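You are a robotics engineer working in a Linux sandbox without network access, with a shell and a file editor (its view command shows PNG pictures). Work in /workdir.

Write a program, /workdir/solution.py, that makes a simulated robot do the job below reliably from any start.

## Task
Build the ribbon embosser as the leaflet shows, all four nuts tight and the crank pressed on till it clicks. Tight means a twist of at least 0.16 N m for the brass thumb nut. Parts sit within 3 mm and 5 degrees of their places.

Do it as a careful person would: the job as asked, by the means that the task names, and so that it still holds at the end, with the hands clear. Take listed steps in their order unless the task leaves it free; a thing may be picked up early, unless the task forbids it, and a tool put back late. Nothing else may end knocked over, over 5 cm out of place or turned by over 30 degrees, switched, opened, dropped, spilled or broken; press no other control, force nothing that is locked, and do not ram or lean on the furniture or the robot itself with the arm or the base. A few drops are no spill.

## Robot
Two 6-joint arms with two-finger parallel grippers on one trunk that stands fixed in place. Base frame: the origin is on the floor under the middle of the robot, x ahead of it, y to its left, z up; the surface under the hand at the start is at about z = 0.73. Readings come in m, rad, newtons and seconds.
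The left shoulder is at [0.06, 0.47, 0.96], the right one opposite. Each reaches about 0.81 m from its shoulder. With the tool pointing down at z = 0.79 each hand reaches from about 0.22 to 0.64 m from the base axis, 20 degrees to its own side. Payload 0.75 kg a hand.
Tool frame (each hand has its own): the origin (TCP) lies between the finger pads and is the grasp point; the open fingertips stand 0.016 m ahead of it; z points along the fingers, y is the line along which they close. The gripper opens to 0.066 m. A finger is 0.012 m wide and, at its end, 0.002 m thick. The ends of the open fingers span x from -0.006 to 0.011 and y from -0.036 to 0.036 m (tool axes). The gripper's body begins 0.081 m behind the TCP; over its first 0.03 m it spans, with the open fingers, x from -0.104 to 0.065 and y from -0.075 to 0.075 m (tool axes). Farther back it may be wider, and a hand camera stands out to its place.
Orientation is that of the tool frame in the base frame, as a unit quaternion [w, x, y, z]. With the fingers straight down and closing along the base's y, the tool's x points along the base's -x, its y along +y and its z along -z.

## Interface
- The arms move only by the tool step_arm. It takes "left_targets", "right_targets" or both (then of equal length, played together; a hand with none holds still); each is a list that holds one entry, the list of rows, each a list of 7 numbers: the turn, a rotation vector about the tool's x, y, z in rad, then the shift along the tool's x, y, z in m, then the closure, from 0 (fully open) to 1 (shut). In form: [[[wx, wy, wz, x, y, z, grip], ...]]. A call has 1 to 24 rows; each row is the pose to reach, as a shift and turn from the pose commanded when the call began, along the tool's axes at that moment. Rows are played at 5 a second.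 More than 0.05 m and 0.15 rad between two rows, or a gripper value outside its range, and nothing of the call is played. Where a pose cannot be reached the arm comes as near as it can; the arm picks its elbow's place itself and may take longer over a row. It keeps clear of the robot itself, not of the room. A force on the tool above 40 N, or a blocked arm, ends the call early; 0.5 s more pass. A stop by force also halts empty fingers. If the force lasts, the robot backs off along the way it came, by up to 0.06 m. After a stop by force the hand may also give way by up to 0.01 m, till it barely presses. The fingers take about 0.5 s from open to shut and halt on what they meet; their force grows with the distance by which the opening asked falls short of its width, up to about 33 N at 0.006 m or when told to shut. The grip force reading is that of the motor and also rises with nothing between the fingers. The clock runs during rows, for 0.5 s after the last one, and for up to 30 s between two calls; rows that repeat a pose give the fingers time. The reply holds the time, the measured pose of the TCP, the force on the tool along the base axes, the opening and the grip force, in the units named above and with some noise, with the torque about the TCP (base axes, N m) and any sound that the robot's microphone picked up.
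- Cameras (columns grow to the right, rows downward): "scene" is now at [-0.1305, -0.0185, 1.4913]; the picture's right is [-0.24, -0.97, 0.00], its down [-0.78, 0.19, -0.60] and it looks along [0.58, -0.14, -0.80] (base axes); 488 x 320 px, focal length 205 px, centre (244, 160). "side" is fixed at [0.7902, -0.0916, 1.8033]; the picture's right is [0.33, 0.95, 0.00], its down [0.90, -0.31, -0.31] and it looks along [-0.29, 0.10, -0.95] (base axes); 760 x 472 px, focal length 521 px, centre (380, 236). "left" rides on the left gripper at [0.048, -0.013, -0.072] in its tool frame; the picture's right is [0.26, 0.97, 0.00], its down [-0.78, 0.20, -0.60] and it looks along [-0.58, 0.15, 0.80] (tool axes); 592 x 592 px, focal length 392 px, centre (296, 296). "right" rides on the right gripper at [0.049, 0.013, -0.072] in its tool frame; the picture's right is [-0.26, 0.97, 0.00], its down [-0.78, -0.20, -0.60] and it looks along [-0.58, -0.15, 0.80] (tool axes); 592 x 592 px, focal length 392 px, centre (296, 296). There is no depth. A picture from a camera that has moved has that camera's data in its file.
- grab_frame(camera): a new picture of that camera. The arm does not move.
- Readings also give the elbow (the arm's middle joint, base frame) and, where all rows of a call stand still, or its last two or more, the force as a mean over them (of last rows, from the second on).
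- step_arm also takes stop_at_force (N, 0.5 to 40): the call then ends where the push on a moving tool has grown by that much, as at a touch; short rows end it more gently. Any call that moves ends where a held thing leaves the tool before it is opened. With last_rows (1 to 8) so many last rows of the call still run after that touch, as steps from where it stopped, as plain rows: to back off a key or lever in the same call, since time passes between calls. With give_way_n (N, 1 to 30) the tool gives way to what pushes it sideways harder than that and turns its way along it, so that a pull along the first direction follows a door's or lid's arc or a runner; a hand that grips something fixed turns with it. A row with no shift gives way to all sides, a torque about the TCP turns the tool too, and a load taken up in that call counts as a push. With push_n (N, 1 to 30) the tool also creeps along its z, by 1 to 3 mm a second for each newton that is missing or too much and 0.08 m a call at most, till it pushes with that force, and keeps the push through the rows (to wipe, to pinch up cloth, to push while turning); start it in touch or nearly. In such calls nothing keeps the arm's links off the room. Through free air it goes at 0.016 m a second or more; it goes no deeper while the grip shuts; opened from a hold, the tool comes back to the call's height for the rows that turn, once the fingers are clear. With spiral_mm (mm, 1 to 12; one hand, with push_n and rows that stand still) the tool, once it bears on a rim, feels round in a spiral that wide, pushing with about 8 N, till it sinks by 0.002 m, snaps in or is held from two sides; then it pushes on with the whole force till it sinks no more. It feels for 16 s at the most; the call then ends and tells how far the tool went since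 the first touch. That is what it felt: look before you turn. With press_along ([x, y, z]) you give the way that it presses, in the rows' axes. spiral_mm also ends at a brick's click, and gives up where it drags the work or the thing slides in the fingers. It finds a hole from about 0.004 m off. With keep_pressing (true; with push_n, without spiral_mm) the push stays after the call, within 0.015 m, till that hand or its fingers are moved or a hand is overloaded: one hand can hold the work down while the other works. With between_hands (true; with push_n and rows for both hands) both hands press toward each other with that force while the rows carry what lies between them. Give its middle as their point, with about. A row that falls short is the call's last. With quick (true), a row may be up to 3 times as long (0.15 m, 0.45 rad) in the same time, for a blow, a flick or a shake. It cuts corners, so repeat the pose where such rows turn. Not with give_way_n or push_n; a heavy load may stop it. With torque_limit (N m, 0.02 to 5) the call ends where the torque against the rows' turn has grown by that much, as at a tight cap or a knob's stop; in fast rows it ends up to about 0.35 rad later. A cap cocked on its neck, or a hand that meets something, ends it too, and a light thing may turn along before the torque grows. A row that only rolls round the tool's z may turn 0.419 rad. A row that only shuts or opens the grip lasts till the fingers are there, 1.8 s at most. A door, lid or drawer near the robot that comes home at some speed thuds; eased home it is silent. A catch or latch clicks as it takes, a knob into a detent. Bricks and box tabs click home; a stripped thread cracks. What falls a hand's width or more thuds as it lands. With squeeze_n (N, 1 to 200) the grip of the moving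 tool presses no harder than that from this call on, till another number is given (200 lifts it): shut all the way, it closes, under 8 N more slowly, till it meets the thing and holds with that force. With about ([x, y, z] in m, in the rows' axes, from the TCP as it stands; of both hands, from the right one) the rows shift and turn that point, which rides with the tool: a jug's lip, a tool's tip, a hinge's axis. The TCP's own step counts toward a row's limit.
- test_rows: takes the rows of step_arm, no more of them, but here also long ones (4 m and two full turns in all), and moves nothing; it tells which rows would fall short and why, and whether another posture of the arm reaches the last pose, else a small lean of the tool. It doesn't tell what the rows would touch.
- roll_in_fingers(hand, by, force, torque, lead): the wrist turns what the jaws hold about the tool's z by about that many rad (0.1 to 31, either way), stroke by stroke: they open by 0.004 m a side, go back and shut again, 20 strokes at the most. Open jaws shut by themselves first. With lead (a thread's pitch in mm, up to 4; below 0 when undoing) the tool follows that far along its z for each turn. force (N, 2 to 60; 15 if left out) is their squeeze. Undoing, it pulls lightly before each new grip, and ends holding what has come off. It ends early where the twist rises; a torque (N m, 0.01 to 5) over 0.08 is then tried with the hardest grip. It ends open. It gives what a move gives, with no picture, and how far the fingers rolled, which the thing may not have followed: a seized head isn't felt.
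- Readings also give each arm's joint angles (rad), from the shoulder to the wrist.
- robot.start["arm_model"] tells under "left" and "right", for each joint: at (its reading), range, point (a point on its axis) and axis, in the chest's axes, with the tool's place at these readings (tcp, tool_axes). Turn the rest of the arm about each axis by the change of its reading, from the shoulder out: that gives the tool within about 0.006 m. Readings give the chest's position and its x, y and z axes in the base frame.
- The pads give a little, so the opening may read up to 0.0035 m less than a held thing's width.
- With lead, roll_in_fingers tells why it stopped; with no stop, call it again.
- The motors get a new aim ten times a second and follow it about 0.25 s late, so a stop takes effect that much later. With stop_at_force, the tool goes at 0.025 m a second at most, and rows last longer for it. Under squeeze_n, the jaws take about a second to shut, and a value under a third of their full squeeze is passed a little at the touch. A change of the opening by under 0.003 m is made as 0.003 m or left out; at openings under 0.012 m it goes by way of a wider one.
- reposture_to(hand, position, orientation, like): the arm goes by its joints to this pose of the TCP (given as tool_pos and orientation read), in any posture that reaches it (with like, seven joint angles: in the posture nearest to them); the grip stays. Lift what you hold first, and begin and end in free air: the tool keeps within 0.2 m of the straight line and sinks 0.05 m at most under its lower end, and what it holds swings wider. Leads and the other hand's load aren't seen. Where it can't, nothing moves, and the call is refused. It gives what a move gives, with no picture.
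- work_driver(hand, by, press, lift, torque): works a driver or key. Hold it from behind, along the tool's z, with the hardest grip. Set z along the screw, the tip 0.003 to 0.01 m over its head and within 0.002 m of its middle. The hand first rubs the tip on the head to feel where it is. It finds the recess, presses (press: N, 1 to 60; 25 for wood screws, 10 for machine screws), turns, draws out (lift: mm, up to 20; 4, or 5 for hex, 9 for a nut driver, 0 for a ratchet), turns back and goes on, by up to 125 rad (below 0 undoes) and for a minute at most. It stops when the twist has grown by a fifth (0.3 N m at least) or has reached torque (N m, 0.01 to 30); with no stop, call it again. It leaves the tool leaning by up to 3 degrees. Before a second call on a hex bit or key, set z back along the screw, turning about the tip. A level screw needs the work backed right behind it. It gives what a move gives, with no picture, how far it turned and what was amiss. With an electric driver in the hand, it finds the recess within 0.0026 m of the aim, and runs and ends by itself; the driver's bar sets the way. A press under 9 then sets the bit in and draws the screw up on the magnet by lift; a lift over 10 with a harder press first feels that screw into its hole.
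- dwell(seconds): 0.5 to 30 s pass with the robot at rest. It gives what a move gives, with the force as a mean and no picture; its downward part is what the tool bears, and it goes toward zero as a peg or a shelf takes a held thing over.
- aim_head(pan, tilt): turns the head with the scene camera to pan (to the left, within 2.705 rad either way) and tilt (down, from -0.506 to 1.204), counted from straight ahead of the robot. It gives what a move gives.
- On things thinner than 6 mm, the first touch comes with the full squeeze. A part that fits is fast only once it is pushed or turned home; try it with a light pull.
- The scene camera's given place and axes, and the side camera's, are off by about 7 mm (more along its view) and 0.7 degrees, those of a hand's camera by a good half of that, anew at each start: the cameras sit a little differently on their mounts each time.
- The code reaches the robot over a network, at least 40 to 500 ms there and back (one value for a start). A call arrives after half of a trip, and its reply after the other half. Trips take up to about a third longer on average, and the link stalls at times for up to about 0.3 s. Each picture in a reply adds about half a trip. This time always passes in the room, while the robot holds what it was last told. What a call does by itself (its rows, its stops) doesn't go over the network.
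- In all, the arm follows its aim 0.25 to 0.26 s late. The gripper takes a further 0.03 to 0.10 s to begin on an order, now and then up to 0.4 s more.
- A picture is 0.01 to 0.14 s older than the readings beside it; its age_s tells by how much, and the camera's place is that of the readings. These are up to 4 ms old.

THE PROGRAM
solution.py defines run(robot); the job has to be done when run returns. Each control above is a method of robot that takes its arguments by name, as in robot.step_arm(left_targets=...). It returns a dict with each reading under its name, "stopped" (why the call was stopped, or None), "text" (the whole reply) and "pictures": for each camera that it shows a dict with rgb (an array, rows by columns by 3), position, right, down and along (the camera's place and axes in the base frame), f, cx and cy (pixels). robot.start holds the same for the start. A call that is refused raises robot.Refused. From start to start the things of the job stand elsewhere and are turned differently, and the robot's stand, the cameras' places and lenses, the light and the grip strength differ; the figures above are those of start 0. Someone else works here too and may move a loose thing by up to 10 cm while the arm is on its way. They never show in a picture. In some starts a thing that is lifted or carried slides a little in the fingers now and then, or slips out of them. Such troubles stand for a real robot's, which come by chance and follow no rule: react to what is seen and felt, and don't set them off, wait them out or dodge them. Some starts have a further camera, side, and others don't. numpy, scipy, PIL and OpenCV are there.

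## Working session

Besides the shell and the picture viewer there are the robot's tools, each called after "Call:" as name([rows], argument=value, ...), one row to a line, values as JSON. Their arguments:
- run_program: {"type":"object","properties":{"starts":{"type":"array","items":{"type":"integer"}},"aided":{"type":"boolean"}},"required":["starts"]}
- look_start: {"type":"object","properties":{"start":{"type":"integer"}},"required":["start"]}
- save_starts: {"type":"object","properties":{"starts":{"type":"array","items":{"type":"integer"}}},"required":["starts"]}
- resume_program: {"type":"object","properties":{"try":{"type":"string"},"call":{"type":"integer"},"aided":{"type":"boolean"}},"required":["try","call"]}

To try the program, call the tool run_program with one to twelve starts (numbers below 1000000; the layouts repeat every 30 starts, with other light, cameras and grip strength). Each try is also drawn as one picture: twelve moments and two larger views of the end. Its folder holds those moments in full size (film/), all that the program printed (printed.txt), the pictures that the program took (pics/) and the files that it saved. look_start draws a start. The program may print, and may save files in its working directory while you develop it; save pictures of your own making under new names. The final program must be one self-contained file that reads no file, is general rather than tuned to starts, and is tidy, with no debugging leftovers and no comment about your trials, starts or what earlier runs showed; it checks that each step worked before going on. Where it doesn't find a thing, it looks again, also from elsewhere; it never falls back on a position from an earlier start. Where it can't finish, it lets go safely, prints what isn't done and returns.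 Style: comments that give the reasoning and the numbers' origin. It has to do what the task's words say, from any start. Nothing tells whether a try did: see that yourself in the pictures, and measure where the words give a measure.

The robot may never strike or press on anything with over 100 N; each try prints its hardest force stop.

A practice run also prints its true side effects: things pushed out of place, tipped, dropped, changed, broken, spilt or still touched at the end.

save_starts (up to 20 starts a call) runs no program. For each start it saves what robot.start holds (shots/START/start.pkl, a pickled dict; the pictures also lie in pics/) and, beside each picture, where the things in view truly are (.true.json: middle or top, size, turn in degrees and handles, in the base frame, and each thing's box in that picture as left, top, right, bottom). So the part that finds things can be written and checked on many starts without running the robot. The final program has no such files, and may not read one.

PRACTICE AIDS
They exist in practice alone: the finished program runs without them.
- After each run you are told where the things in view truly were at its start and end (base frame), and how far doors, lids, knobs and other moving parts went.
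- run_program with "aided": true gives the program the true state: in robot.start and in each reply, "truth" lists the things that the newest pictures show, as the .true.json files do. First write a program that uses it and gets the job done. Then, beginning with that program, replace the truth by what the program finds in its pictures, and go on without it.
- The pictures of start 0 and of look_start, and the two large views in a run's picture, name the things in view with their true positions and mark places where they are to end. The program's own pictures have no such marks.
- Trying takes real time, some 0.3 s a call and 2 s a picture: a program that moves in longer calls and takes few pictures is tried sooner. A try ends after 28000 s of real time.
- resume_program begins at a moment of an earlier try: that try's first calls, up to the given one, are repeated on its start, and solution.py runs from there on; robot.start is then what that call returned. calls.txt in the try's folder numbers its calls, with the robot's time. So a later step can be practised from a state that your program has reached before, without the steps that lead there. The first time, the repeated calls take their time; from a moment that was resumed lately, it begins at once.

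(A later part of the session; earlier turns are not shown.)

```bash
cd /workdir; cat src/g_room.py src/h_bench.py src/i_plan.py
```

```text
# ---------------------------------------------------------------- obstacles and routes

class Relief:
    """The height of everything, on a millimetre grid, grown by each of several margins."""

    MARGINS = (1, 5, 12, 20)
    CORNER, SHAPE = np.array([-0.1, -0.8]), (1600, 1100)
    DECK_FRONT, DECK_TOP = 0.2, 0.835       # the robot's own deck, as the scene and side cameras show it

    def __init__(self, floor, solids):
        height = np.full(self.SHAPE, floor / MM, np.float32)
        height[:, :int((self.DECK_FRONT - self.CORNER[0]) / MM)] = self.DECK_TOP / MM
        triangles = np.concatenate([np.zeros((0, 3, 3))] + [apply(T, s.triangles) for s, T in solids])
        triangles = triangles[np.cross(triangles[:, 1] - triangles[:, 0], triangles[:, 2] - triangles[:, 0])[:, 2] > 1e-9]
        tops = triangles[..., 2].max(1) / MM
        cells = ((triangles[..., :2] - self.CORNER) / MM * 8).round().astype(np.int32)
        for k in np.argsort(tops):
            cv2.fillConvexPoly(height, cells[k], float(tops[k]), shift=3)
        self.height = height
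        self.grown = [cv2.dilate(height, np.ones((2 * m + 1, 2 * m + 1))) + m for m in self.MARGINS]

    def at(self, points, heights=None):
        cells = np.clip((points[..., :2] - self.CORNER) / MM + 0.5, 0, np.array(self.SHAPE[::-1]) - 1).astype(np.int32)
        return (self.height if heights is None else heights).take(cells[..., 1] * self.SHAPE[1] + cells[..., 0]) * MM

    def room(self, tools, points, level):
        """For each tool pose, the least height of the points over the relief grown by that level's margin."""
        points = apply(tools, points)
        return (points[..., 2] - self.at(points, self.grown[level])).min(-1)

    def clear(self, tools, points, level):
        """Which poses keep these points clear by that level's margin, and the hand's body by the next."""
        return (self.room(tools, points, level) > 0) & (self.room(tools, BODY_POINTS, level + 1) > 0)


def route(arm, relief, goal, points):
    """Three legs that lead to the goal: out of the near things, across, and in again.

    The ways out draw back along the fingers and then raise the whole arm at the shoulder, which is
    never out of reach. points are the fingers and what they hold.
    """
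    def clear(path, level):
        return relief.clear(arm.tool(arm.divided(path, (4 + 5 * level) * MM, 0.03 + 0.03 * level)[1:]), points, level).all()

    def ways_out(q):
        ways = []
        for back, lift in itertools.product((0, 0.03, 0.07), (0, 0.06, 0.14, 0.25, 0.4, 0.6)):
            drawn = arm.joints(arm.tool(q) @ pose(-back * Z))
            path = [q, drawn, drawn - [0, lift, 0, 0, 0, 0]]
            if np.abs(drawn - q).max() < 1 and (back == 0 or strain(drawn) < np.inf) \
                    and relief.clear(arm.tool(path[-1]), points, 2) and clear(path, 0):
                ways.append((back + 0.6 * lift + (0 if clear(path, 1) else 0.3), path))
        return ways

    for (_, out), (_, into) in sorted(itertools.product(ways_out(arm.q), ways_out(goal)), key=lambda w: w[0][0] + w[1][0]):
        if clear([out[-1], into[-1]], 2):
            return (out[1:], 2 * SLOW), (into[-1:], FAST), (into[-2::-1], 1.5 * SLOW)
    raise Trouble("no free way for the %s arm" % arm.side)


# ---------------------------------------------------------------- the bench: what is known, and looking

DOWN = pose(axes=np.diag([-1.0, 1.0, -1.0]))       # fingers straight down, the hand camera looking ahead
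TABLE_HEIGHT = 0.73                                # from the task's description; the pictures refine it


class Thing:
    def __init__(self, kind, T):
        self.kind, self.pose, self.seat = kind, T, None
        self.votes, self.views, self.guesses = 0.0, [], []      # what speaks for its being there
        self.setbacks = np.zeros(len(kind.grips))       # by grip: a cost for having failed

    @property
    def middle(self):
        return apply(self.pose, self.kind.middle)


class Bench:
    def __init__(self, robot):
        self.robot = robot
        self.arms = [Arm(robot, side) for side in ("left", "right")]
        self.frame = None
        self.things = []
        self.dice = np.random.default_rng(0)
        self.sightings = []         # of the frame: (arm, joints, its pose in the camera, weights)

    # ------------------------------------------------------------ moving about

    def placed(self, without=()):
        """The solids of the parts that aren't in a hand, with their poses."""
        return [(t.kind.solid, t.pose if t.seat is None else self.frame @ t.seat) for t in self.things
                if t not in without and not any(arm.held and arm.held[0] is t for arm in self.arms)]

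    def relief(self, without=()):
        floor = apply(self.frame, TABLE_TOP * MM * Z)[2]
        return Relief(floor, [(FRAME, self.frame), (SURROUNDINGS, self.frame)] + self.placed(without))

    @staticmethod
    def sweep(arm):
        """Points on the fingers, as they are and as they are told to be, and on what they hold."""
        if arm.held:
            thing, in_hand = arm.held
            return np.r_[finger_points(arm.width), apply(in_hand, thing.kind.points)]
        return np.r_[finger_points(arm.width), finger_points(arm.opening)]

    @staticmethod
    def parking(arm):
        """High on its own side, where the other arm never comes."""
        return arm.joints(pose([0.31, 0.46 * arm.sign, 1.03]) @ DOWN)

    def park(self, arm):
        if np.abs(arm.q - self.parking(arm)).max() > 0.1:
            self.travel(arm, self.parking(arm), alone=False)

    def travel(self, arm, q, alone=True):
        if alone:
            self.park(self.arms[arm is self.arms[0]])
        if not arm.follow(*route(arm, self.relief(), q, self.sweep(arm))):
            raise Trouble("the %s arm was stopped on its way" % arm.side)

    def viewpoint(self, arm, target, distance, elevation, heading=0.0):
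        """A free posture from which the hand camera sees a point, about as asked: (cost, joints).

        heading is the direction of view, counted from that in which the shoulder sees the point.
        """
        toward = target - arm.shoulder[:3, 3]
        bearing = np.arctan2(toward[1], toward[0])
        swivel, lean, roll, farther = np.array(list(itertools.product(
            np.arange(-3, 4) * 20 * DEG, np.arange(-1, 5) * 15 * DEG, np.arange(-5, 6) * 30 * DEG, (1, 1.25, 1.6)))).T
        tools = spins(2, bearing + swivel) @ spins(1, -lean) @ DOWN @ spins(2, roll)
        cameras = tools @ arm.mount
        sight = cameras[:, :3, :3] @ unit(np.array([0, -0.2, 1]))       # just above the fingertips
        eyes = target - sight * (distance * farther)[:, None]
        tools[:, :3, 3] = eyes - cameras[:, :3, 3]
        q = arm.joints(tools)
        askew = np.angle(np.exp(1j * (np.arctan2(sight[:, 1], sight[:, 0]) - bearing - heading)))
        cost = (strain(q) + np.abs(np.arcsin(-sight[:, 2]) - elevation) / (20 * DEG) + 3 * (farther - 1)
                + np.abs(askew) * np.cos(elevation) / (20 * DEG) + 0.1 * np.abs(q - arm.q).sum(1))
        relief, points = self.relief(), self.sweep(arm)
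        for k in np.argsort(cost)[:min(300, np.isfinite(cost).sum())]:
            ray = np.linspace(target - 0.04 * sight[k], eyes[k], 80)
            if relief.clear(tools[k], points, 2) and (ray[:, 2] > relief.at(ray)).all():
                return cost[k], q[k]
        return np.inf, None

    def look_at(self, arm, target, distance, elevation, heading=0.0):
        arm.opening = FULL_OPENING
        q = self.viewpoint(arm, target, distance, elevation, heading)[1]
        if q is None:
            raise Trouble("the %s hand has no place to look from" % arm.side)
        self.travel(arm, q)
        return arm.look()

    # ------------------------------------------------------------ the frame, and calibration

    def spot_frame(self):
        """Sets the frame roughly: it is the largest teal patch within reach that the head sees."""
        for pan, tilt in ((0, 0.9), (0.4, 0.9), (-0.4, 0.9), (0, 0.6)):
            self.robot.aim_head(pan=pan, tilt=tilt)
            view = View(self.robot.grab_frame(camera="scene")["pictures"]["scene"])
            r, g, b = np.moveaxis(cv2.blur(view.rgb, (3, 3)) + 5, 2, 0)
            teal = (np.minimum(g, b) > 1.35 * r) & (np.abs(np.log(b / g)) < 0.22)
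            _, _, stats, centres = cv2.connectedComponentsWithStats(teal.astype(np.uint8))
            places = view.on_level(centres, TABLE_HEIGHT + 0.04)
            areas = stats[:, 4] * (np.linalg.norm(places - view.camera[:3, 3], axis=1) / view.f) ** 2
            areas[0] = 0
            areas[(np.abs(places[:, :2] - [0.5, 0]) > [0.25, 0.45]).any(1)] = 0
            if areas.max() > 0.008:         # half of its base plate
                self.frame = pose([*places[areas.argmax(), :2], TABLE_HEIGHT - TABLE_TOP * MM])
                return
        raise Trouble("the frame is nowhere to be seen")

    def mount_camera(self, arm):
        """Finds where the camera sits on the hand, from the fingers at three openings."""
        prior = spread(np.eye(4), np.array([3, 3, 5.5]) * MM, 0.5 * DEG)
        usual, error, good = inv(from_twist(np.array(CAMERA_MOUNTS[arm.side]))), np.eye(4), 0
        for opening in (FULL_OPENING, 40 * MM, 14 * MM, FULL_OPENING, 50 * MM, 28 * MM):
            arm.grip(opening)
            view = arm.look()
            view.camera, view.free = np.eye(4), np.ones_like(view.free)
            solid = Solid.joined([(fingers(arm.width), usual)])
            fit = find(view, solid, error, prior, slack=6, worth=2000)
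            if fit.score < 0.55:            # far off: try again from where that has led
                fit = find(view, solid, fit.pose, prior, slack=6, worth=2000)
            if fit.score > 0.48:
                error, prior, good = fit.pose, fit.information / (1 if good else 20), good + 1
                arm.mount = inv(error @ usual)
            if good == 3:
                return
        raise Trouble("the %s hand's camera doesn't make out the fingers" % arm.side)

    def in_the_way(self, arm):
        """What hides parts of the frame from a hand's camera."""
        built = [(t.kind.solid, self.frame @ t.seat) for t in self.things if t.seat is not None]
        return built + ([(arm.held[0].kind.solid, arm.pose @ arm.held[1])] if arm.held else [])

    def frame_as_seen(self, arm, view, place):
        """The frame's pose as a picture has it, which takes out what error the calibration leaves near that place."""
        middle = pose(place)
        prior = spread(self.frame @ middle, np.array([1.5, 1.5, 0.6]) * MM, 0.1 * DEG)
        fit = find(view, Solid.joined([(FRAME, inv(middle))]), self.frame @ middle, prior, self.in_the_way(arm), slack=3)
        return fit.pose @ inv(middle) if fit.score > 0.3 and fit.count > 100 else self.frame

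    def sight_frame(self, arm, view, shift=2.5 * MM, angle=0.6 * DEG, guesses=None):
        """Notes the frame's pose in a picture, for calibrating. False if it isn't made out."""
        guesses = [self.frame] if guesses is None else guesses
        prior = spread(self.frame, shift, angle)
        if len(guesses) > 1:
            guesses = sorted(guesses, key=lambda T: -scan(view, FRAME, T, prior, slack=8, draws=4000)[0])[:3]
        fit = max((find(view, FRAME, T, prior, self.in_the_way(arm), worth=200) for T in guesses), key=lambda fit: fit.score)
        if fit.score < 0.4 or fit.count < 120:
            return False
        # Beside the fit's own error, encoder steps and play put the hand 0.5 mm and 0.12 degrees off.
        hand = inv(fit.pose) @ arm.pose
        carry = np.block([[hand[:3, :3], np.zeros((3, 3))], [np.cross(hand[:3, 3], hand[:3, :3].T).T, hand[:3, :3]]])
        noise = np.linalg.inv(fit.information) + (carry * np.repeat([0.12 * DEG, 0.5 * MM], 3) ** 2) @ carry.T
        self.sightings.append((arm, view.q, inv(view.camera) @ fit.pose, np.linalg.inv(np.linalg.cholesky(noise))))
        return True

    def calibrate(self):
        """Fits the arms' errors and the frame's pose to all sightings of the frame.

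        The sizes expected of the errors: a degree or so in the arm's joints and several in the
        wrist's; the frame stands level on the mat.
        """
        level = pose([*self.frame[:2, 3], TABLE_HEIGHT - TABLE_TOP * MM])
        sizes = np.r_[np.tile(np.r_[np.array([1.2, 0.8, 0.8, 3, 2, 5, 0.3, 0.3, 0.3]) * DEG, [0.6 * MM] * 3], 2),
                      0.1 * DEG, 0.1 * DEG, 1.0, 0.05, 0.05, 2 * MM]

        def residuals(x):
            parts, errors = [x], x * sizes
            for k, arm in enumerate(self.arms):
                own = [s[1:] for s in self.sightings if s[0] is arm]
                if own:
                    q, seen, weights = (np.array(column) for column in zip(*own))
                    off = inv(level @ from_twist(errors[24:])) @ arm.tool(q, errors[12 * k:12 * k + 12]) @ arm.mount @ seen
                    twists = np.c_[Rotation.from_matrix(off[:, :3, :3]).as_rotvec(), off[:, :3, 3]]
                    parts.append((weights @ twists[..., None]).ravel())
            return np.concatenate(parts)

        start = np.r_[self.arms[0].errors, self.arms[1].errors, to_twist(inv(level) @ self.frame)] / sizes
        errors = least_squares(residuals, start, loss="soft_l1", f_scale=2.5, ftol=1e-4).x * sizes
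        self.arms[0].errors, self.arms[1].errors = errors[:12], errors[12:24]
        self.frame = level @ from_twist(errors[24:])

    def get_bearings(self, arm):
        """Calibrates one arm on the frame.

        The first looks are taken with the fingers about upright: then the large error in the
        wrist's roll only turns and shifts the frame on the table, which a search can cover.
        """
        seen = 0
        for distance, elevation, heading in ((0.36, 63, 0), (0.3, 63, 25), (0.3, 45, -30), (0.2, 35, 30), (0.27, 80, 0),
                                             (0.36, 50, 15), (0.3, 55, -15), (0.25, 45, 0)):
            view = self.look_at(arm, apply(self.frame, 0.08 * Z), distance, elevation * DEG, heading * DEG)
            if seen:
                found = self.sight_frame(arm, view, (8 if seen < 3 else 3) * MM, (1.5 if seen < 3 else 0.8) * DEG)
            else:
                self.mount_camera(arm)
                arm.grip(FULL_OPENING)
                found = self.sight_frame(arm, arm.look(), np.array([20, 20, 4]) * MM, np.array([0.7, 0.7, 2]) * DEG,
                                         self.frame @ spins(2, np.arange(-90, 90, 5) * DEG))
            if found:
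                seen += 1
                self.calibrate()
            if seen == 5:
                return
        raise Trouble("the %s hand's camera doesn't make out the frame" % arm.side)

    def get_ready(self):
        for arm in self.arms:
            arm.reposture(self.parking(arm))
        self.spot_frame()
        for arm in self.arms:
            self.get_bearings(arm)


# ---------------------------------------------------------------- choosing arms and grips
# Most seats can only be reached with the hand leaning, and some parts lie on their sides or beyond
# the reach of the arm that has to fit them. So a part may be set down on the way and gripped anew.

APPROACH = 55 * MM          # the empty hand comes and goes along its fingers, from this far
GAPS = (20 * MM, 13 * MM, 7 * MM)   # how much wider than a part the fingers open, where there is room
STOPOVER_COST = 2.0


class Station:
    """A pose at which a part is taken or left; way leads from there into free air."""

    def __init__(self, T, way, cost=0.0):
        self.pose, self.way, self.cost = T, way, cost


def reach_costs(arm, grips, station):
    """For each grip: how hard it is for the arm to work at a station; infinite if it can't."""
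    tools = station.pose @ grips
    costs = np.full(tools.shape[:-2], np.inf)
    wrists = tools[..., :3, 3] - HAND * tools[..., :3, 2]
    hopeful = (tools[..., 2, 2] < -0.1) & (np.linalg.norm(wrists - arm.shoulder[:3, 3], axis=-1) < 0.61)
    tools = tools[hopeful]
    q = arm.joints(np.array([tools, tools @ pose(-APPROACH * Z), pose(station.way) @ tools]))
    smooth = np.abs(q - q[0]).max((0, 2)) < 0.9
    # An upright hand is the surest, and a leaning one sees more with its camera on top.
    costs[hopeful] = (np.where(smooth, strain(q).max(0), np.inf) + 0.8 * (1 + tools[:, 2, 2])
                      + 0.15 * np.maximum(-tools[:, 2, 0], 0))
    return costs


def approach(tools):
    return tools[..., None, :, :] @ np.array([pose(-back * Z) for back in APPROACH * np.linspace(0, 1, 7) ** 1.5])


def squeeze_costs(relief, tools, width, station):
    """For each tool pose: a cost for little room round the hand at a station, infinite for none.

    The fingers' inner faces need no margin, for the part between them guides them.
    """
    loaded = np.array([pose(share * station.way) for share in np.linspace(0, 1, 8) ** 1.5]) @ tools[:, None]
    costs = 0.3 * (relief.room(approach(tools), finger_points(min(width + GAPS[1], FULL_OPENING)), 0).min(1) < 0)
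    for path, opening in ((approach(tools), width + GAPS[2]), (loaded, width + 3 * MM)):
        points = finger_points(opening)
        room = relief.room(path, points, 0).min(1)
        costs += np.where((room > 0) & (relief.room(path, BODY_POINTS, 1).min(1) > 0), 0, np.inf)
        costs += 0.15 * np.clip(1 - room / (3 * MM), 0, 1) + 0.2 * (relief.room(path, BODY_POINTS, 2).min(1) < 0)
        costs += 0.25 * (relief.room(path, points[points[:, 2] < 5 * MM], 1).min(1) < 0)
    return costs


def lift_off(kind, T, cost=0.0):
    return Station(T, (10 * MM + 0.15 * kind.radius) * Z, cost)


def stopovers(frame, relief, thing, count=150):
    """Free places on the mat for a part to rest, upright or as it lies, chiefly between the two arms."""
    kind = thing.kind
    x, y, yaw = np.array(list(itertools.product(range(MAT[0] + 25, 130, 20), range(MAT[2] + 25, MAT[3] - 20, 20),
                                                np.arange(0, 360, 15) * DEG))).T
    poses = spins(2, yaw)
    poses[:, :3, 3] = np.c_[x, y, np.full(len(x), MAT_TOP)] * MM
    poses = frame @ poses
    order = np.argsort(np.abs(poses[:, 1, 3]) + poses[:, 0, 3] / 2 + 0.2 * np.random.default_rng(0).random(len(x)))
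    lying = np.argmax([(kind.symmetries[:, :3, :3] @ rest[2, :3] @ thing.pose[2, :3]).max() for rest in kind.rests])
    stops, level = [], apply(frame, MAT_TOP * MM * Z)[2]
    for rest in {0, lying}:
        places = poses[order[:4000]] @ kind.rests[rest]
        points = apply(places, kind.points)
        free = (np.abs(relief.at(points) - level) < 2 * MM) & (relief.at(points, relief.grown[2]) < level + 14 * MM)
        stops += [lift_off(kind, T, 1.0 * (rest > 0)) for T in places[free.all(1)][:count // (3 if rest else 1)]]
    return stops


def plan(arms, relief, thing, goals, stops=()):
    """The cheapest chain of moves that takes a thing to one of the goals.

    Returns its cost and its first move: (arm, grip's number, symmetry's number, where to). Room is
    costly to check, so it is only checked for chains that would otherwise be the best.
    """
    kind = thing.kind
    stations = [lift_off(kind, thing.pose), *stops, *goals]
    first_goal = 1 + len(stops)
    variants = np.array([[reach_costs(arm, kind.grips, station) for arm in arms] for station in stations], np.float32)
    costs = variants.min(-1) + (kind.grip_costs + thing.setbacks) / 2        # by station, arm and grip
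    fees, checked = np.array([station.cost for station in stations]), {}
    while True:
        to_go = np.array([np.inf] * first_goal + [0] * len(goals))
        for _ in range(3):
            arrive = costs + (to_go + fees)[:, None, None]
            arrive[0] = np.inf
            leave = (costs[:first_goal] + arrive.min(0)).reshape(first_goal, -1)
            to_go[:first_goal] = leave.min(1) + STOPOVER_COST
        if not np.isfinite(to_go[0]):
            return np.inf, None
        chain, here = [], 0
        while here < first_goal:
            a, g = np.unravel_index(leave[here].argmin(), costs.shape[1:])
            chain += [(here, a, g), (int(arrive[:, a, g].argmin()), a, g)]
            here = chain[-1][0]
        unchecked = [key for key in chain if key not in checked]
        if not unchecked:
            _, a, g = chain[0]
            return to_go[0] - STOPOVER_COST, (arms[a], g, checked[chain[0]], stations[chain[1][0]])
        for key in unchecked:
            station, g, own = stations[key[0]], key[2], variants[key]
            possible = np.isfinite(own)
            before = own.min()
            own[possible] += squeeze_costs(relief, station.pose @ kind.grips[g, possible], kind.widths[g], station)
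            checked[key] = own.argmin()
            costs[key] += own.min() - before


def destination(arm, relief, stations):
    """The best of the stations for what the arm holds, as it holds it: (station, the part's pose there)."""
    thing, in_hand = arm.held
    grips = thing.kind.symmetries @ inv(in_hand)
    costs = np.array([reach_costs(arm, grips, station) + station.cost for station in stations])
    best = np.inf, None, None
    for k in np.argsort(costs, axis=None):
        station, symmetry = stations[k // len(grips)], k % len(grips)
        if costs.flat[k] >= best[0]:
            break
        cost = costs.flat[k] + squeeze_costs(relief, station.pose @ grips[[symmetry]], arm.width, station)[0]
        if cost < best[0]:
            best = cost, station, station.pose @ thing.kind.symmetries[symmetry]
    return best[1:]


def widest_opening(relief, tool, width):
    """How far the fingers may open round a part of that width."""
    for gap in GAPS:
        opening = min(width + gap, FULL_OPENING)
        if relief.room(approach(tool), finger_points(opening), 0).min() > 1 * MM:
            break
    return opening
```

```bash
cd /workdir; cat src/j_survey.py src/k_handling.py
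```

```text
# ---------------------------------------------------------------- finding the loose parts

# Places to look at, in the frame's coordinates: the mat and a hand's width beside it, less frame and leaflet.
CELLS = np.array([(x, y, 0) for x in range(MAT[0], 200, 20) for y in range(MAT[2] - 100, MAT[3] + 101, 20)
                  if (abs(x) > 75 or abs(y) > 90) and (x < 145 or abs(y) > 215)]) * MM


def well_seen(view, cameras, points, blocked):
    """Which points cameras like this view's see steeply, from near, and well inside the unblocked picture."""
    margin = cv2.distanceTransform(np.pad(1 - blocked[1:-1, 1:-1], 1).astype(np.uint8), cv2.DIST_L2, 3)
    rays = points - cameras[:, None, :3, 3]
    p, distance = rays @ cameras[:, :3, :3], np.linalg.norm(rays, axis=-1)
    return ((sample(margin, view.project(p)) * p[..., 2] / view.f > 22 * MM) & (distance < 0.38)
            & (-rays[..., 2] > np.sin(48 * DEG) * distance))


def ground(points):
    """The height of the mat or the table under points; all in the frame's coordinates."""
    x, y = points[..., 0] / MM, points[..., 1] / MM
    return np.where((x > MAT[0] - 5) & (y > MAT[2]) & (y < MAT[3]), MAT_TOP, TABLE_TOP) * MM


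def at_edge(frame, kind, T):
    """Whether a part there may lean on a side edge of the mat."""
    return -4 * MM < abs(apply(inv(frame) @ T, kind.middle)[1]) - MAT[3] * MM < kind.radius + 4 * MM


def lying_prior(frame, kind, T, shift, angle):
    """How far a lying part may be from a pose: it keeps its tilt unless it leans on the mat's edge."""
    edge = at_edge(frame, kind, T)
    return spread(T, np.array([1, 1, 1 if edge else 0.5]) * shift, np.array([1 if edge else 0.08, 0.3 if edge else 0.08, 1]) * angle,
                  frame[:3, :3])


def paints(view, frame):
    """Masks of the kit's colours.

    They are told by the logarithms of a pixel's colour over the mat's, which light and colour cast
    leave alone. In red over green and green over blue the table reads (0.17, 0.24), brass
    (0.25, 0.8), blue (-0.25, -0.45) and red (1, 0); black is at least 0.65 darker than the mat.
    """
    logs = np.log(cv2.blur(view.rgb, (3, 3)) + 4)
    uv = view.pixel(apply(frame, CELLS[np.abs(CELLS[:, 1]) < (MAT[3] - 15) * MM]))
    uv = uv[sample(view.free, uv) > 0.99]
    logs -= np.median(sample(logs, uv), 0) if len(uv) > 8 else np.median(logs[view.free > 0], 0)
    light, red, yellow = logs[..., 1], logs[..., 0] - logs[..., 1], logs[..., 1] - logs[..., 2]
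    grey = (np.abs(red) < 0.11) & (np.abs(yellow) < 0.15)
    return {"pale": grey & (light > -0.7), "black": grey & (light < -0.62), "red": red > 0.6,
            "blue": (yellow < -0.22) & (red < -0.1), "brass": (yellow > 0.55) & (red < 0.5),
            "teal": (red < -0.3) & (yellow > -0.15)}


class Search:
    """Finds the loose parts in a picture: those with a telling colour first, then the pale ones."""

    def __init__(self, view, frame, fixed, known):
        self.view, self.frame, self.fixed, self.found = view, frame, fixed, []
        self.paints, self.open = paints(view, frame), view.free > 0
        for solid, T in fixed:
            self.rule_out(solid, T)
        self.in_sight = self.open.astype(np.float32)
        for thing in known:         # what is plainly still there needn't be searched for
            if self.sight(thing.kind, thing.pose) > 0.9 and not at_edge(frame, thing.kind, thing.pose):
                fit = self.fitted(thing.kind, thing.pose)
                if fit.merit > 2.2:
                    self.accept([fit])
        v, u = np.indices(view.free.shape, np.float32)
        places = apply(inv(frame), view.on_level(np.stack([u, v], -1), frame[2, 3]))[..., :2] / MM
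        x, y = places[..., 0], np.abs(places[..., 1])
        self.area = (x > MAT[0] - 12) & (x < 230) & (y < MAT[3] + 130) & ((x < 143) | (y > 218))
        for paint, kinds in (("red", [SPRING]), ("blue", [BLUE]), ("teal", [CRANK]), ("brass", [BRASS, NUT]), ("black", [PLAIN, BLACK])):
            self.explain(self.paints[paint], kinds)
        # A pale part shows by edges that no colour accounts for, or by being grey beside the mat.
        pale = cv2.erode(self.paints["pale"].astype(np.uint8), np.ones((7, 7))) > 0
        slope = np.linalg.norm(np.r_["-1", view.dx, view.dy], axis=2)
        sharp = slope - cv2.morphologyEx(slope, cv2.MORPH_OPEN, np.ones((7, 7)))        # unlike a shadow's rim
        edges = (sharp > 3.5 * view.grain) & (np.abs(y - MAT[3]) > 7)
        self.explain(pale & (edges | (y > MAT[3] + 7)), [TRAY, BAR, WHITE], gaps=11)
        view.edge_maps.clear()

    def rule_out(self, solid, T):
        self.open &= cv2.dilate(self.view.cover(solid, T), np.ones((7, 7))) == 0

    def accept(self, fits):
        """Takes the first of the fits for true, and those of its kind that come near it for its rivals."""
        best = fits[0]
        best.rivals = [fit.pose for fit in fits[:4] if fit.kind is best.kind and fit.score > 0.75 * best.score]
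        self.found.append(best)
        self.rule_out(best.kind.solid, best.pose)

    def sight(self, kind, T):
        """The share of a part there that is in the picture and not behind the fingers or the frame."""
        return sample(self.in_sight, self.view.pixel(apply(T, kind.points))).mean()

    def explain(self, signs, kinds, gaps=5):
        """Fits parts of these kinds to the patches of a mask, the densest first, till none is left."""
        signs = signs & self.area
        for _ in range(14):
            patches = cv2.morphologyEx((signs & self.open).astype(np.uint8), cv2.MORPH_CLOSE, np.ones((gaps, gaps)))
            seed = cv2.minMaxLoc(cv2.blur(patches.astype(np.float32), (31, 31)) * patches)[3]
            scale = self.view.f * MM / apply(inv(self.view.camera), self.view.on_level(seed, self.frame[2, 3]))[2]
            labels = cv2.connectedComponents(patches & cv2.circle(np.zeros_like(patches), seed, int(abs(60 * scale)), 1, -1))[1]
            patch = (labels == labels[seed[::-1]]) & (labels > 0)
            area = patch.sum() / scale ** 2         # in square mm
            if area < 50:
                return
            centre = np.argwhere(patch).mean(0)[::-1]
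            fits = sorted((fit for kind in kinds if area > min(0.25 * kind.least_area, 250)
                           for fit in self.candidates(kind, patch, centre, scale)), key=lambda fit: -fit.merit)
            before = (patch & self.open).sum()
            if fits and fits[0].merit > 0.3:
                self.accept(fits)
            if (patch & self.open).sum() > 0.95 * before:
                signs &= ~patch

    def laid(self, kind, axes, pixel, tilted):
        """The pose of a part so turned, in the frame's axes, that rests with its middle at a pixel."""
        T, height = self.frame @ pose(axes=axes), kind.radius / 2
        for _ in range(3):
            T[:3, 3] = self.view.on_level(pixel, self.frame[2, 3] + height) - T[:3, :3] @ kind.middle
            points = apply(inv(self.frame) @ T, np.r_[kind.middle[None], kind.solid.corners, kind.solid.points[::3]])
            height += ((ground(points) if tilted else ground(points[0])) - points[:, 2]).max()
        return T

    def candidates(self, kind, patch, centre, scale):
        """Fits from the best few of all ways to lie, each shifted over the patch."""
        view, maps = self.view, self.view.edge_map(4)
        grow = 2 * int(scale * (28 if kind is TRAY else 20 if kind is CRANK else 9)) + 1       # how far its middle may be from a patch
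        spots = np.argwhere(cv2.dilate(patch.astype(np.uint8), np.ones((grow, grow)))[::3, ::3])[:, ::-1] * 3
        place = apply(inv(self.frame), view.on_level(centre, self.frame[2, 3]))
        tilts = (0, 15, 27) if abs(abs(place[1]) - (MAT[3] + 12) * MM) < 35 * MM and kind.radius < 40 * MM else (0,)
        steps = int(np.ceil(kind.radius / MM * scale * 30 * DEG / 7))       # seven pixels apart at the rim
        ways = []
        for tilt, axes in itertools.product(tilts, kind.lyings):
            lean = turn(-np.sign(place[1]) * tilt * DEG * X)[:3, :3]
            T = self.laid(kind, lean @ axes, centre, tilt)
            points, tangents = view.edges(kind.solid, T, pitch=max(3, kind.radius / (8 * MM)))
            if len(points) < 15:
                continue
            best = 0.0, None, None
            for yaw in ((np.arange(steps) + 0.5) / steps - 0.5) * 30 * DEG:
                turned_axes = lean @ turn(yaw * Z)[:3, :3] @ axes
                U = pose(apply(T, kind.middle), self.frame[:3, :3] @ turned_axes) @ pose(-kind.middle)
                uv = view.pixel(apply(U, points))
                way = view.pixel(apply(U, points + tangents * 0.1 * MM)) - uv
                direction = np.round(np.arctan2(way[:, 0], -way[:, 1]) * 8 / np.pi).astype(np.int32) % 8
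                u, v = (np.clip((uv[:, k] - centre[k]).round().astype(np.int32) + spots[:, k, None].astype(np.int32), 0, size - 1)
                        for k, size in ((0, maps.shape[2]), (1, maps.shape[1])))
                merit = maps.take((direction * maps.shape[1] + v) * maps.shape[2] + u).sum(1) / (len(points) + 15)
                if merit.max() > best[0]:
                    best = merit.max(), turned_axes, spots[merit.argmax()]
            if best[0]:
                ways.append((*best, tilt))
        for _, axes, spot, tilt in sorted(ways, key=lambda way: -way[0])[:3 + 2 * len(tilts)]:
            yield self.fitted(kind, self.laid(kind, axes, spot.astype(float), tilt))

    def fitted(self, kind, T):
        """A fit with its merit, which is positive if enough edges agree that are its own, and the colour too."""
        view = self.view
        fit = Fit([view], kind.solid, T, lying_prior(self.frame, kind, T, 3 * MM, 6 * DEG), self.fixed, reach=5, pitch=2.5, worth=60)
        covered = (view.cover(kind.solid, fit.pose) > 0) & (self.in_sight > 0)
        rim = cv2.erode(covered.astype(np.uint8), np.ones((3, 3))) != covered
        colour = (covered & ~rim & self.paints[kind.paint] & self.open).sum() / max(1, (covered & ~rim).sum())
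        own = (rim & self.open).sum() / max(1, rim.sum())
        fit.kind, fit.sight = kind, self.sight(kind, fit.pose)
        x, y, _ = apply(inv(self.frame) @ fit.pose, kind.middle) / MM
        agreement = (fit.score + fit.weakest) / 2 * min(1, colour / kind.painted) * min(1, own / 0.92)
        fit.merit = (agreement - (0.36 if kind.paint == "pale" else 0.26)) * np.sqrt(fit.count) * (fit.sight > 0.4 and (x < 150 or abs(y) > 208))
        fit.dbg = colour, own
        return fit


class Surveyor(Bench):
    def overlook(self, arm, need):
        """Takes the picture that shows most of the cells in need of a look, and lessens their need.

        Returns None where little is to be gained.
        """
        cells, view = apply(self.frame, CELLS), arm.last_view
        swivel, lean, roll, height = self.dice.uniform([-1, 0, -2.5, 0.17], [1, 0.7, 2.5, 0.23], (2500, 4)).T
        places = cells[self.dice.choice(len(cells), len(roll), p=need / need.sum())] + np.outer(height, Z)
        toward = places - arm.shoulder[:3, 3]
        tools = spins(2, np.arctan2(toward[:, 1], toward[:, 0]) + swivel) @ spins(1, -lean) @ DOWN @ spins(2, roll)
        tools[:, :3, 3] = places - np.c_[((tools @ arm.mount)[:, :2, 2] * height[:, None]), np.zeros(len(roll))]
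        q = arm.joints(tools)
        good = (strain(q) < 0.7) & self.relief().clear(tools, finger_points(FULL_OPENING)[::4], 2)
        if not good.any():
            return None
        q, cameras = q[good], tools[good] @ arm.mount
        gain = well_seen(view, cameras, cells, view.cover(fingers(FULL_OPENING), view.hand[1])) @ need
        best = np.argmax(gain * (1 - 0.03 * np.abs(q - arm.q).sum(1)))
        if gain[best] < 12:
            return None
        arm.opening = FULL_OPENING
        self.travel(arm, q[best])
        view = arm.look()
        need[well_seen(view, view.camera[None], cells, np.maximum(1 - view.free, view.cover(FRAME, self.frame)))[0]] *= 0.1
        return view

    def loose(self, kind=None):
        return [t for t in self.things if t.seat is None and kind in (None, t.kind)
                and not any(arm.held and arm.held[0] is t for arm in self.arms)]

    def take_in(self, view):
        """Lets a picture vote on which parts lie where."""
        fixed = [(FRAME, self.frame)] + self.placed(self.loose())
        search, confirmed = Search(view, self.frame, fixed, self.loose()), []
        for fit in search.found:
            middle = apply(fit.pose, fit.kind.middle)
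            same = [t for t in self.loose(fit.kind) if np.linalg.norm(t.middle - middle) < max(14 * MM, 0.5 * fit.kind.radius)]
            confirmed += same
            if fit.sight > 0.75:
                thing = same[0] if same else Thing(fit.kind, fit.pose)
                if not same:
                    self.things.append(thing)
                    confirmed.append(thing)
                if fit.merit > max((merit for merit, _ in thing.guesses), default=0):
                    thing.pose = fit.pose
                thing.votes += fit.merit
                thing.guesses += [(fit.merit * 0.8 ** k, T) for k, T in enumerate(fit.rivals)]
        for thing in self.loose():
            sight = search.sight(thing.kind, thing.pose) * (np.linalg.norm(thing.middle - view.camera[:3, 3]) < 0.4)
            if sight > 0.7:
                thing.views.append(view.cut_out(apply(thing.pose, thing.kind.points)))
            if sight > 0.95 and thing not in confirmed:
                thing.votes -= 1.5

    def neighbours(self, thing):
        """What may hide a part of this thing."""
        return [(solid, T) for solid, T in self.placed([thing]) + [(FRAME, self.frame)]
                if np.linalg.norm(apply(T, solid.corners).mean(0) - thing.middle) < 0.14]

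    def take_stock(self):
        """Keeps as many of each kind as the kit has, and gives each the pose that suits all its pictures best."""
        for kind in KINDS:
            wanted = kind.count - sum(t.kind is kind for t in self.things) + len(self.loose(kind))
            ranked = sorted(self.loose(kind), key=lambda t: -t.votes)
            self.things = [t for t in self.things if t not in ranked or (t in ranked[:wanted] and t.votes > 1)]
        for thing in self.loose():
            if thing.guesses and thing.views:
                kind, guesses = thing.kind, []
                for _, T in sorted(thing.guesses, key=lambda guess: -guess[0]):
                    if all(apart(kind.nearest(T, U), U)[1] > 9 * DEG for U in guesses):
                        guesses.append(T)
                fits = [Fit(thing.views[-5:], kind.solid, T, lying_prior(self.frame, kind, T, 4 * MM, 10 * DEG),
                            self.neighbours(thing), reach=7, worth=60) for T in guesses[:6]]
                best = max(fits, key=lambda fit: fit.score)
                thing.pose, thing.score = best.pose, best.score


# ---------------------------------------------------------------- taking and leaving parts

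HOVER = 14 * MM         # a part is lined up this far short of its seat's mouth
POKES = np.array([(0, 0), (0, 0), (1, 0), (-1, 0), (0, 0), (0, 1), (0, -1), (1, 1), (-1, -1), (1, -1), (-1, 1),
                  (2, 0), (-2, 0), (0, 2), (0, -2), (0, 0)]) * 1.2 * MM


class Seat:
    """Where a part belongs in the frame.

    It comes in along -axis and meets the mouth depth mm before it is home. It may be let go the
    drops short of home, where the fingers have no room to follow it.
    """

    def __init__(self, kind, name, place, depth, drops=(0,), axis=Z, axes=None):
        self.kind, self.name, self.pose = kind, name, pose(np.array(place) * MM, axes)
        self.depth, self.drops, self.axis = depth * MM, np.array(drops) * MM, axis

    def stations(self, frame):
        axis = frame[:3, :3] @ self.axis
        return [Station(pose(drop * axis) @ frame @ self.pose, (self.depth + HOVER - drop) * axis, drop / (25 * MM))
                for drop in self.drops]


class Handler(Surveyor):
    def neighbours(self, thing, frame=None):
        """What may hide a part of this thing."""
        near = [(solid, T) for solid, T in self.placed([thing]) + [(FRAME, self.frame)]
                if np.linalg.norm(apply(T, solid.corners).mean(0) - thing.middle) < 0.14]
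        return near if frame is None else [(solid, frame @ inv(self.frame) @ T) for solid, T in near]

    def refit(self, view, thing, shift, angle):
        """Corrects the pose of a lying thing from a close picture. False if it isn't there."""
        prior = spread(thing.pose, np.array([1, 1, 0.6]) * shift, np.array([0.08, 0.08, 1]) * angle)
        fit = find(view, thing.kind.solid, thing.pose, prior, self.neighbours(thing))
        if fit.score > 0.4:
            thing.pose = fit.pose
        return fit.score > 0.4

    def check_hold(self, arm, view):
        """Corrects the held part's pose in the hand.

        It may have slid, or swung round the closing line; a swing is hard to see from some sides,
        so it is believed only if it fits clearly better.
        """
        thing, in_hand = arm.held
        solid, tips = Solid.joined([(thing.kind.solid, pose(-TIP) @ in_hand)]), arm.pose @ pose(TIP)
        fits = [find(view, solid, tips, spread(np.eye(4), np.array(shift) * MM, np.array(angle) * DEG))
                for shift, angle in (((1.5, 0.4, 1.5), 0.4), ((3, 0.6, 3), (2, 8, 1.5)))]
        fit = fits[fits[1].score > 1.15 * fits[0].score]
        if fit.score < 0.4:
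            raise Trouble("the %s isn't seen in the fingers" % thing.kind.name)
        thing.pose = fit.pose @ pose(-TIP) @ in_hand
        arm.held = thing, inv(arm.pose) @ thing.pose

    def take(self, arm, thing, number, symmetry):
        kind = thing.kind
        grip, width = kind.grips[number, symmetry], kind.widths[number]
        thing.setbacks[number] += 0.3
        self.park(self.arms[arm is self.arms[0]])
        arm.opening = widest_opening(self.relief([thing]), thing.pose @ grip, width)
        self.travel(arm, arm.joints(thing.pose @ grip @ pose(-APPROACH * Z)))
        for back, shift, angle in ((25 * MM, 4 * MM, 6 * DEG), (10 * MM, 1.5 * MM, 2 * DEG)):
            if not self.refit(arm.look(), thing, shift, angle):
                raise Trouble("the %s is no longer where it was" % kind.name)
            arm.follow((arm.line(thing.pose @ grip @ pose(-back * Z)), SLOW))
        arm.follow((arm.line(thing.pose @ grip), GENTLE * 1.5), free=False)
        if np.linalg.norm(arm.miss()) > 1.5 * MM:
            arm.follow((arm.line(thing.pose @ grip), GENTLE), free=False)
        # Shutting centres the part between the fingers and turns it parallel to them.
        off = to_twist(inv(arm.pose) @ thing.pose @ grip) * [1, 1, 0, 1, 0, 1]
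        arm.grip(0)
        arm.held = thing, from_twist(off) @ inv(grip)
        thing.seat = None
        if not -5 * MM < arm.width - width < 3 * MM:
            raise Trouble("the fingers didn't shut on the %s as they should" % kind.name)
        arm.follow((arm.line(pose(lift_off(kind, thing.pose).way) @ arm.pose), GENTLE * 1.5), free=False)
        self.check_hold(arm, arm.look())

    def bring(self, arm, T, step=GENTLE * 1.5, free=True):
        """Moves the held part straight to a pose. Returns what is still missing to there."""
        arm.follow((arm.line(T @ inv(arm.held[1])), step), free=free)
        return T[:3, 3] - (arm.pose @ arm.held[1])[:3, 3]

    def let_go(self, arm):
        thing, in_hand = arm.held
        thing.pose = arm.pose @ in_hand
        arm.grip(widest_opening(self.relief(), arm.pose, arm.width + 1 * MM))
        arm.held = None
        arm.follow((arm.line(arm.pose @ pose(-15 * MM * Z)), GENTLE * 1.5), (arm.line(arm.pose @ pose(-APPROACH * Z))[-1:], SLOW))

    def set_down(self, arm, station, T):
        thing = arm.held[0]
        self.travel(arm, arm.joints(pose(station.way) @ T @ inv(arm.held[1])))
        self.check_hold(arm, arm.look())
        self.bring(arm, pose(5 * MM * Z) @ T)
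        self.bring(arm, pose(-2 * MM * Z) @ T, GENTLE, free=False)
        self.let_go(arm)
        thing.pose = T

    def line_up(self, arm, seat, home, height):
        """Brings the held part to that height before its seat, and returns the frame as seen from there."""
        view = arm.look()
        self.check_hold(arm, view)
        frame = self.frame_as_seen(arm, view, seat.pose[:3, 3] + seat.depth * seat.axis)
        self.bring(arm, frame @ pose(height * seat.axis) @ home)
        return frame

    def enter(self, arm, seat, home, end):
        """Gets the held part into the mouth of its seat. Returns the frame as seen from there.

        A part that lands on the rim stops the soft arm short, and is tried again a little aside.
        """
        across = np.array([X, np.cross(seat.axis, X)])
        deep = max(seat.depth - 8 * MM, end)
        for attempt, aside in enumerate(POKES):
            if attempt % 4 == 0:
                self.line_up(arm, seat, home, seat.depth + 8 * MM)
                frame = self.line_up(arm, seat, home, seat.depth + 4 * MM)
            axis, start = frame[:3, :3] @ seat.axis, frame @ pose(aside @ across)
            self.bring(arm, start @ pose((seat.depth + 2 * MM) * seat.axis) @ home, GENTLE, free=False)
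            miss = self.bring(arm, start @ pose(deep * seat.axis) @ home, GENTLE, free=False)
            log('   poke', aside * 1e3, 'miss', miss * 1e3)
            if deep - miss @ axis < seat.depth - 3.5 * MM:
                return frame
            self.bring(arm, start @ pose((seat.depth + (HOVER if attempt % 4 == 3 else 7 * MM)) * seat.axis) @ home, free=False)
        raise Trouble("the %s doesn't go in" % seat.name)

    def insert(self, arm, seat, home, drop):
        """Slides the held part into its seat, till it is drop short of home."""
        end = drop if drop else -2 * MM
        frame = self.enter(arm, seat, home, end)
        for height in [*np.arange(seat.depth - 28 * MM, end + 5 * MM, -20 * MM), end]:
            miss = self.bring(arm, frame @ pose(height * seat.axis) @ home, GENTLE, free=False)
            log('   insert', round(height * 1e3, 1), 'miss', miss * 1e3)

    def push_home(self, arm, seat, home):
        """Pushes the held part onto a tight peg, harder step by step, till it is home."""
        self.line_up(arm, seat, home, seat.depth + 6 * MM)
        frame = self.line_up(arm, seat, home, seat.depth)
        axis, goal = frame[:3, :3] @ seat.axis, frame @ home @ inv(arm.held[1])
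        self.bring(arm, frame @ pose(9 * MM * seat.axis) @ home, GENTLE, free=False)
        for force in (4, 8, 11, 14, 17, 20, 23, 26):
            height = (arm.pose[:3, 3] - goal[:3, 3]) @ axis
            if height < -0.7 * MM:
                break
            arm.press(pose(height * axis) @ goal, -force * axis)
            log('   push', force, (arm.pose[:3, 3] - goal[:3, 3]) * 1e3, *wrench(arm))
        arm.press(arm.pose, 0 * axis)
        return frame

    def is_home(self, arm, thing, seat, home):
        view = arm.look()
        frame = self.frame_as_seen(arm, view, seat.pose[:3, 3])
        fit = find(view, thing.kind.solid, frame @ home, spread(frame @ home, 2 * MM, 3 * DEG), self.neighbours(thing, frame))
        off = to_twist(inv(home) @ inv(frame) @ fit.pose)
        log('   home?', fit.score, off[:3] / DEG, off[3:] / MM)
        return fit.score > 0.35

    def fit_part(self, seat):
        while True:
            goals, plans = seat.stations(self.frame), []
            loose = [t for t in self.things if t.kind is seat.kind and t.seat is None]
            for thing in loose:
                plans.append((*plan(self.arms, self.relief([thing]), thing, goals), thing))
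            if min(p[0] for p in plans) > STOPOVER_COST + 0.5:
                for thing in loose:
                    relief = self.relief([thing])
                    plans.append((*plan(self.arms, relief, thing, goals, stopovers(self.frame, relief, thing)), thing))
            cost, move, thing = min(plans, key=lambda p: p[0])
            if move is None:
                raise Trouble("the %s can't be brought to its seat" % seat.name)
            arm, number, symmetry, station = move
            log('PLAN', seat.name, round(cost, 2), arm.side, number, 'goal' if station in goals else station.pose[:3, 3] * 1e3)
            self.take(arm, thing, number, symmetry)
            station, T = destination(arm, self.relief(), goals if station in goals else [station])
            if station is None:
                raise Trouble("held askew")
            if station not in goals:
                self.set_down(arm, station, T)
                continue
            drop = seat.drops[goals.index(station)]
            home = pose(-drop * seat.axis) @ inv(self.frame) @ T
            self.travel(arm, arm.joints(pose(station.way) @ T @ inv(arm.held[1])))
            if seat.kind is NUT:
                return arm, home
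            self.push_home(arm, seat, home) if seat.kind is SPRING else self.insert(arm, seat, home, drop)
            self.let_go(arm)
            thing.pose = self.frame @ home
            self.is_home(arm, thing, seat, home)
            thing.seat = home
            return


SIDES = (("left", POST_Y), ("right", -POST_Y))
SEATS = [*(Seat(WHITE, side + " white bearing", (0, y, SLOT_FLOOR), 83, (0, 10, 20)) for side, y in SIDES),
         Seat(PLAIN, "black roller", (0, 0, 38.5), 74, (0, 3)),
         *(Seat(BLACK, side + " black bearing", (0, y, 38.8), 69, (0, 8, 16)) for side, y in SIDES),
         Seat(BRASS, "brass roller", (0, 0, 72.4), 40, (0, 3)),
         *(Seat(BLUE, side + " blue bearing", (0, y, 72.8), 35, (0, 5, 10, 16)) for side, y in SIDES),
         *(Seat(SPRING, side + " spring", (0, y, 87), 21) for side, y in SIDES),
         *(Seat(BAR, side + " bridge bar", (0, y, POST_TOP), 23.3, (0, 6)) for side, y in SIDES),
         *(Seat(NUT, "%s %s nut" % (end, side), (x, y, 118.2), 12.9) for side, y in SIDES
           for end, x in (("far", STUD_X), ("near", -STUD_X))),
         *(Seat(TRAY, end + " feed table", (x, 0, BASE_TOP), 13.4, (0, 4)) for end, x in (("far", SOCKET_X), ("near", -SOCKET_X)))]
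```

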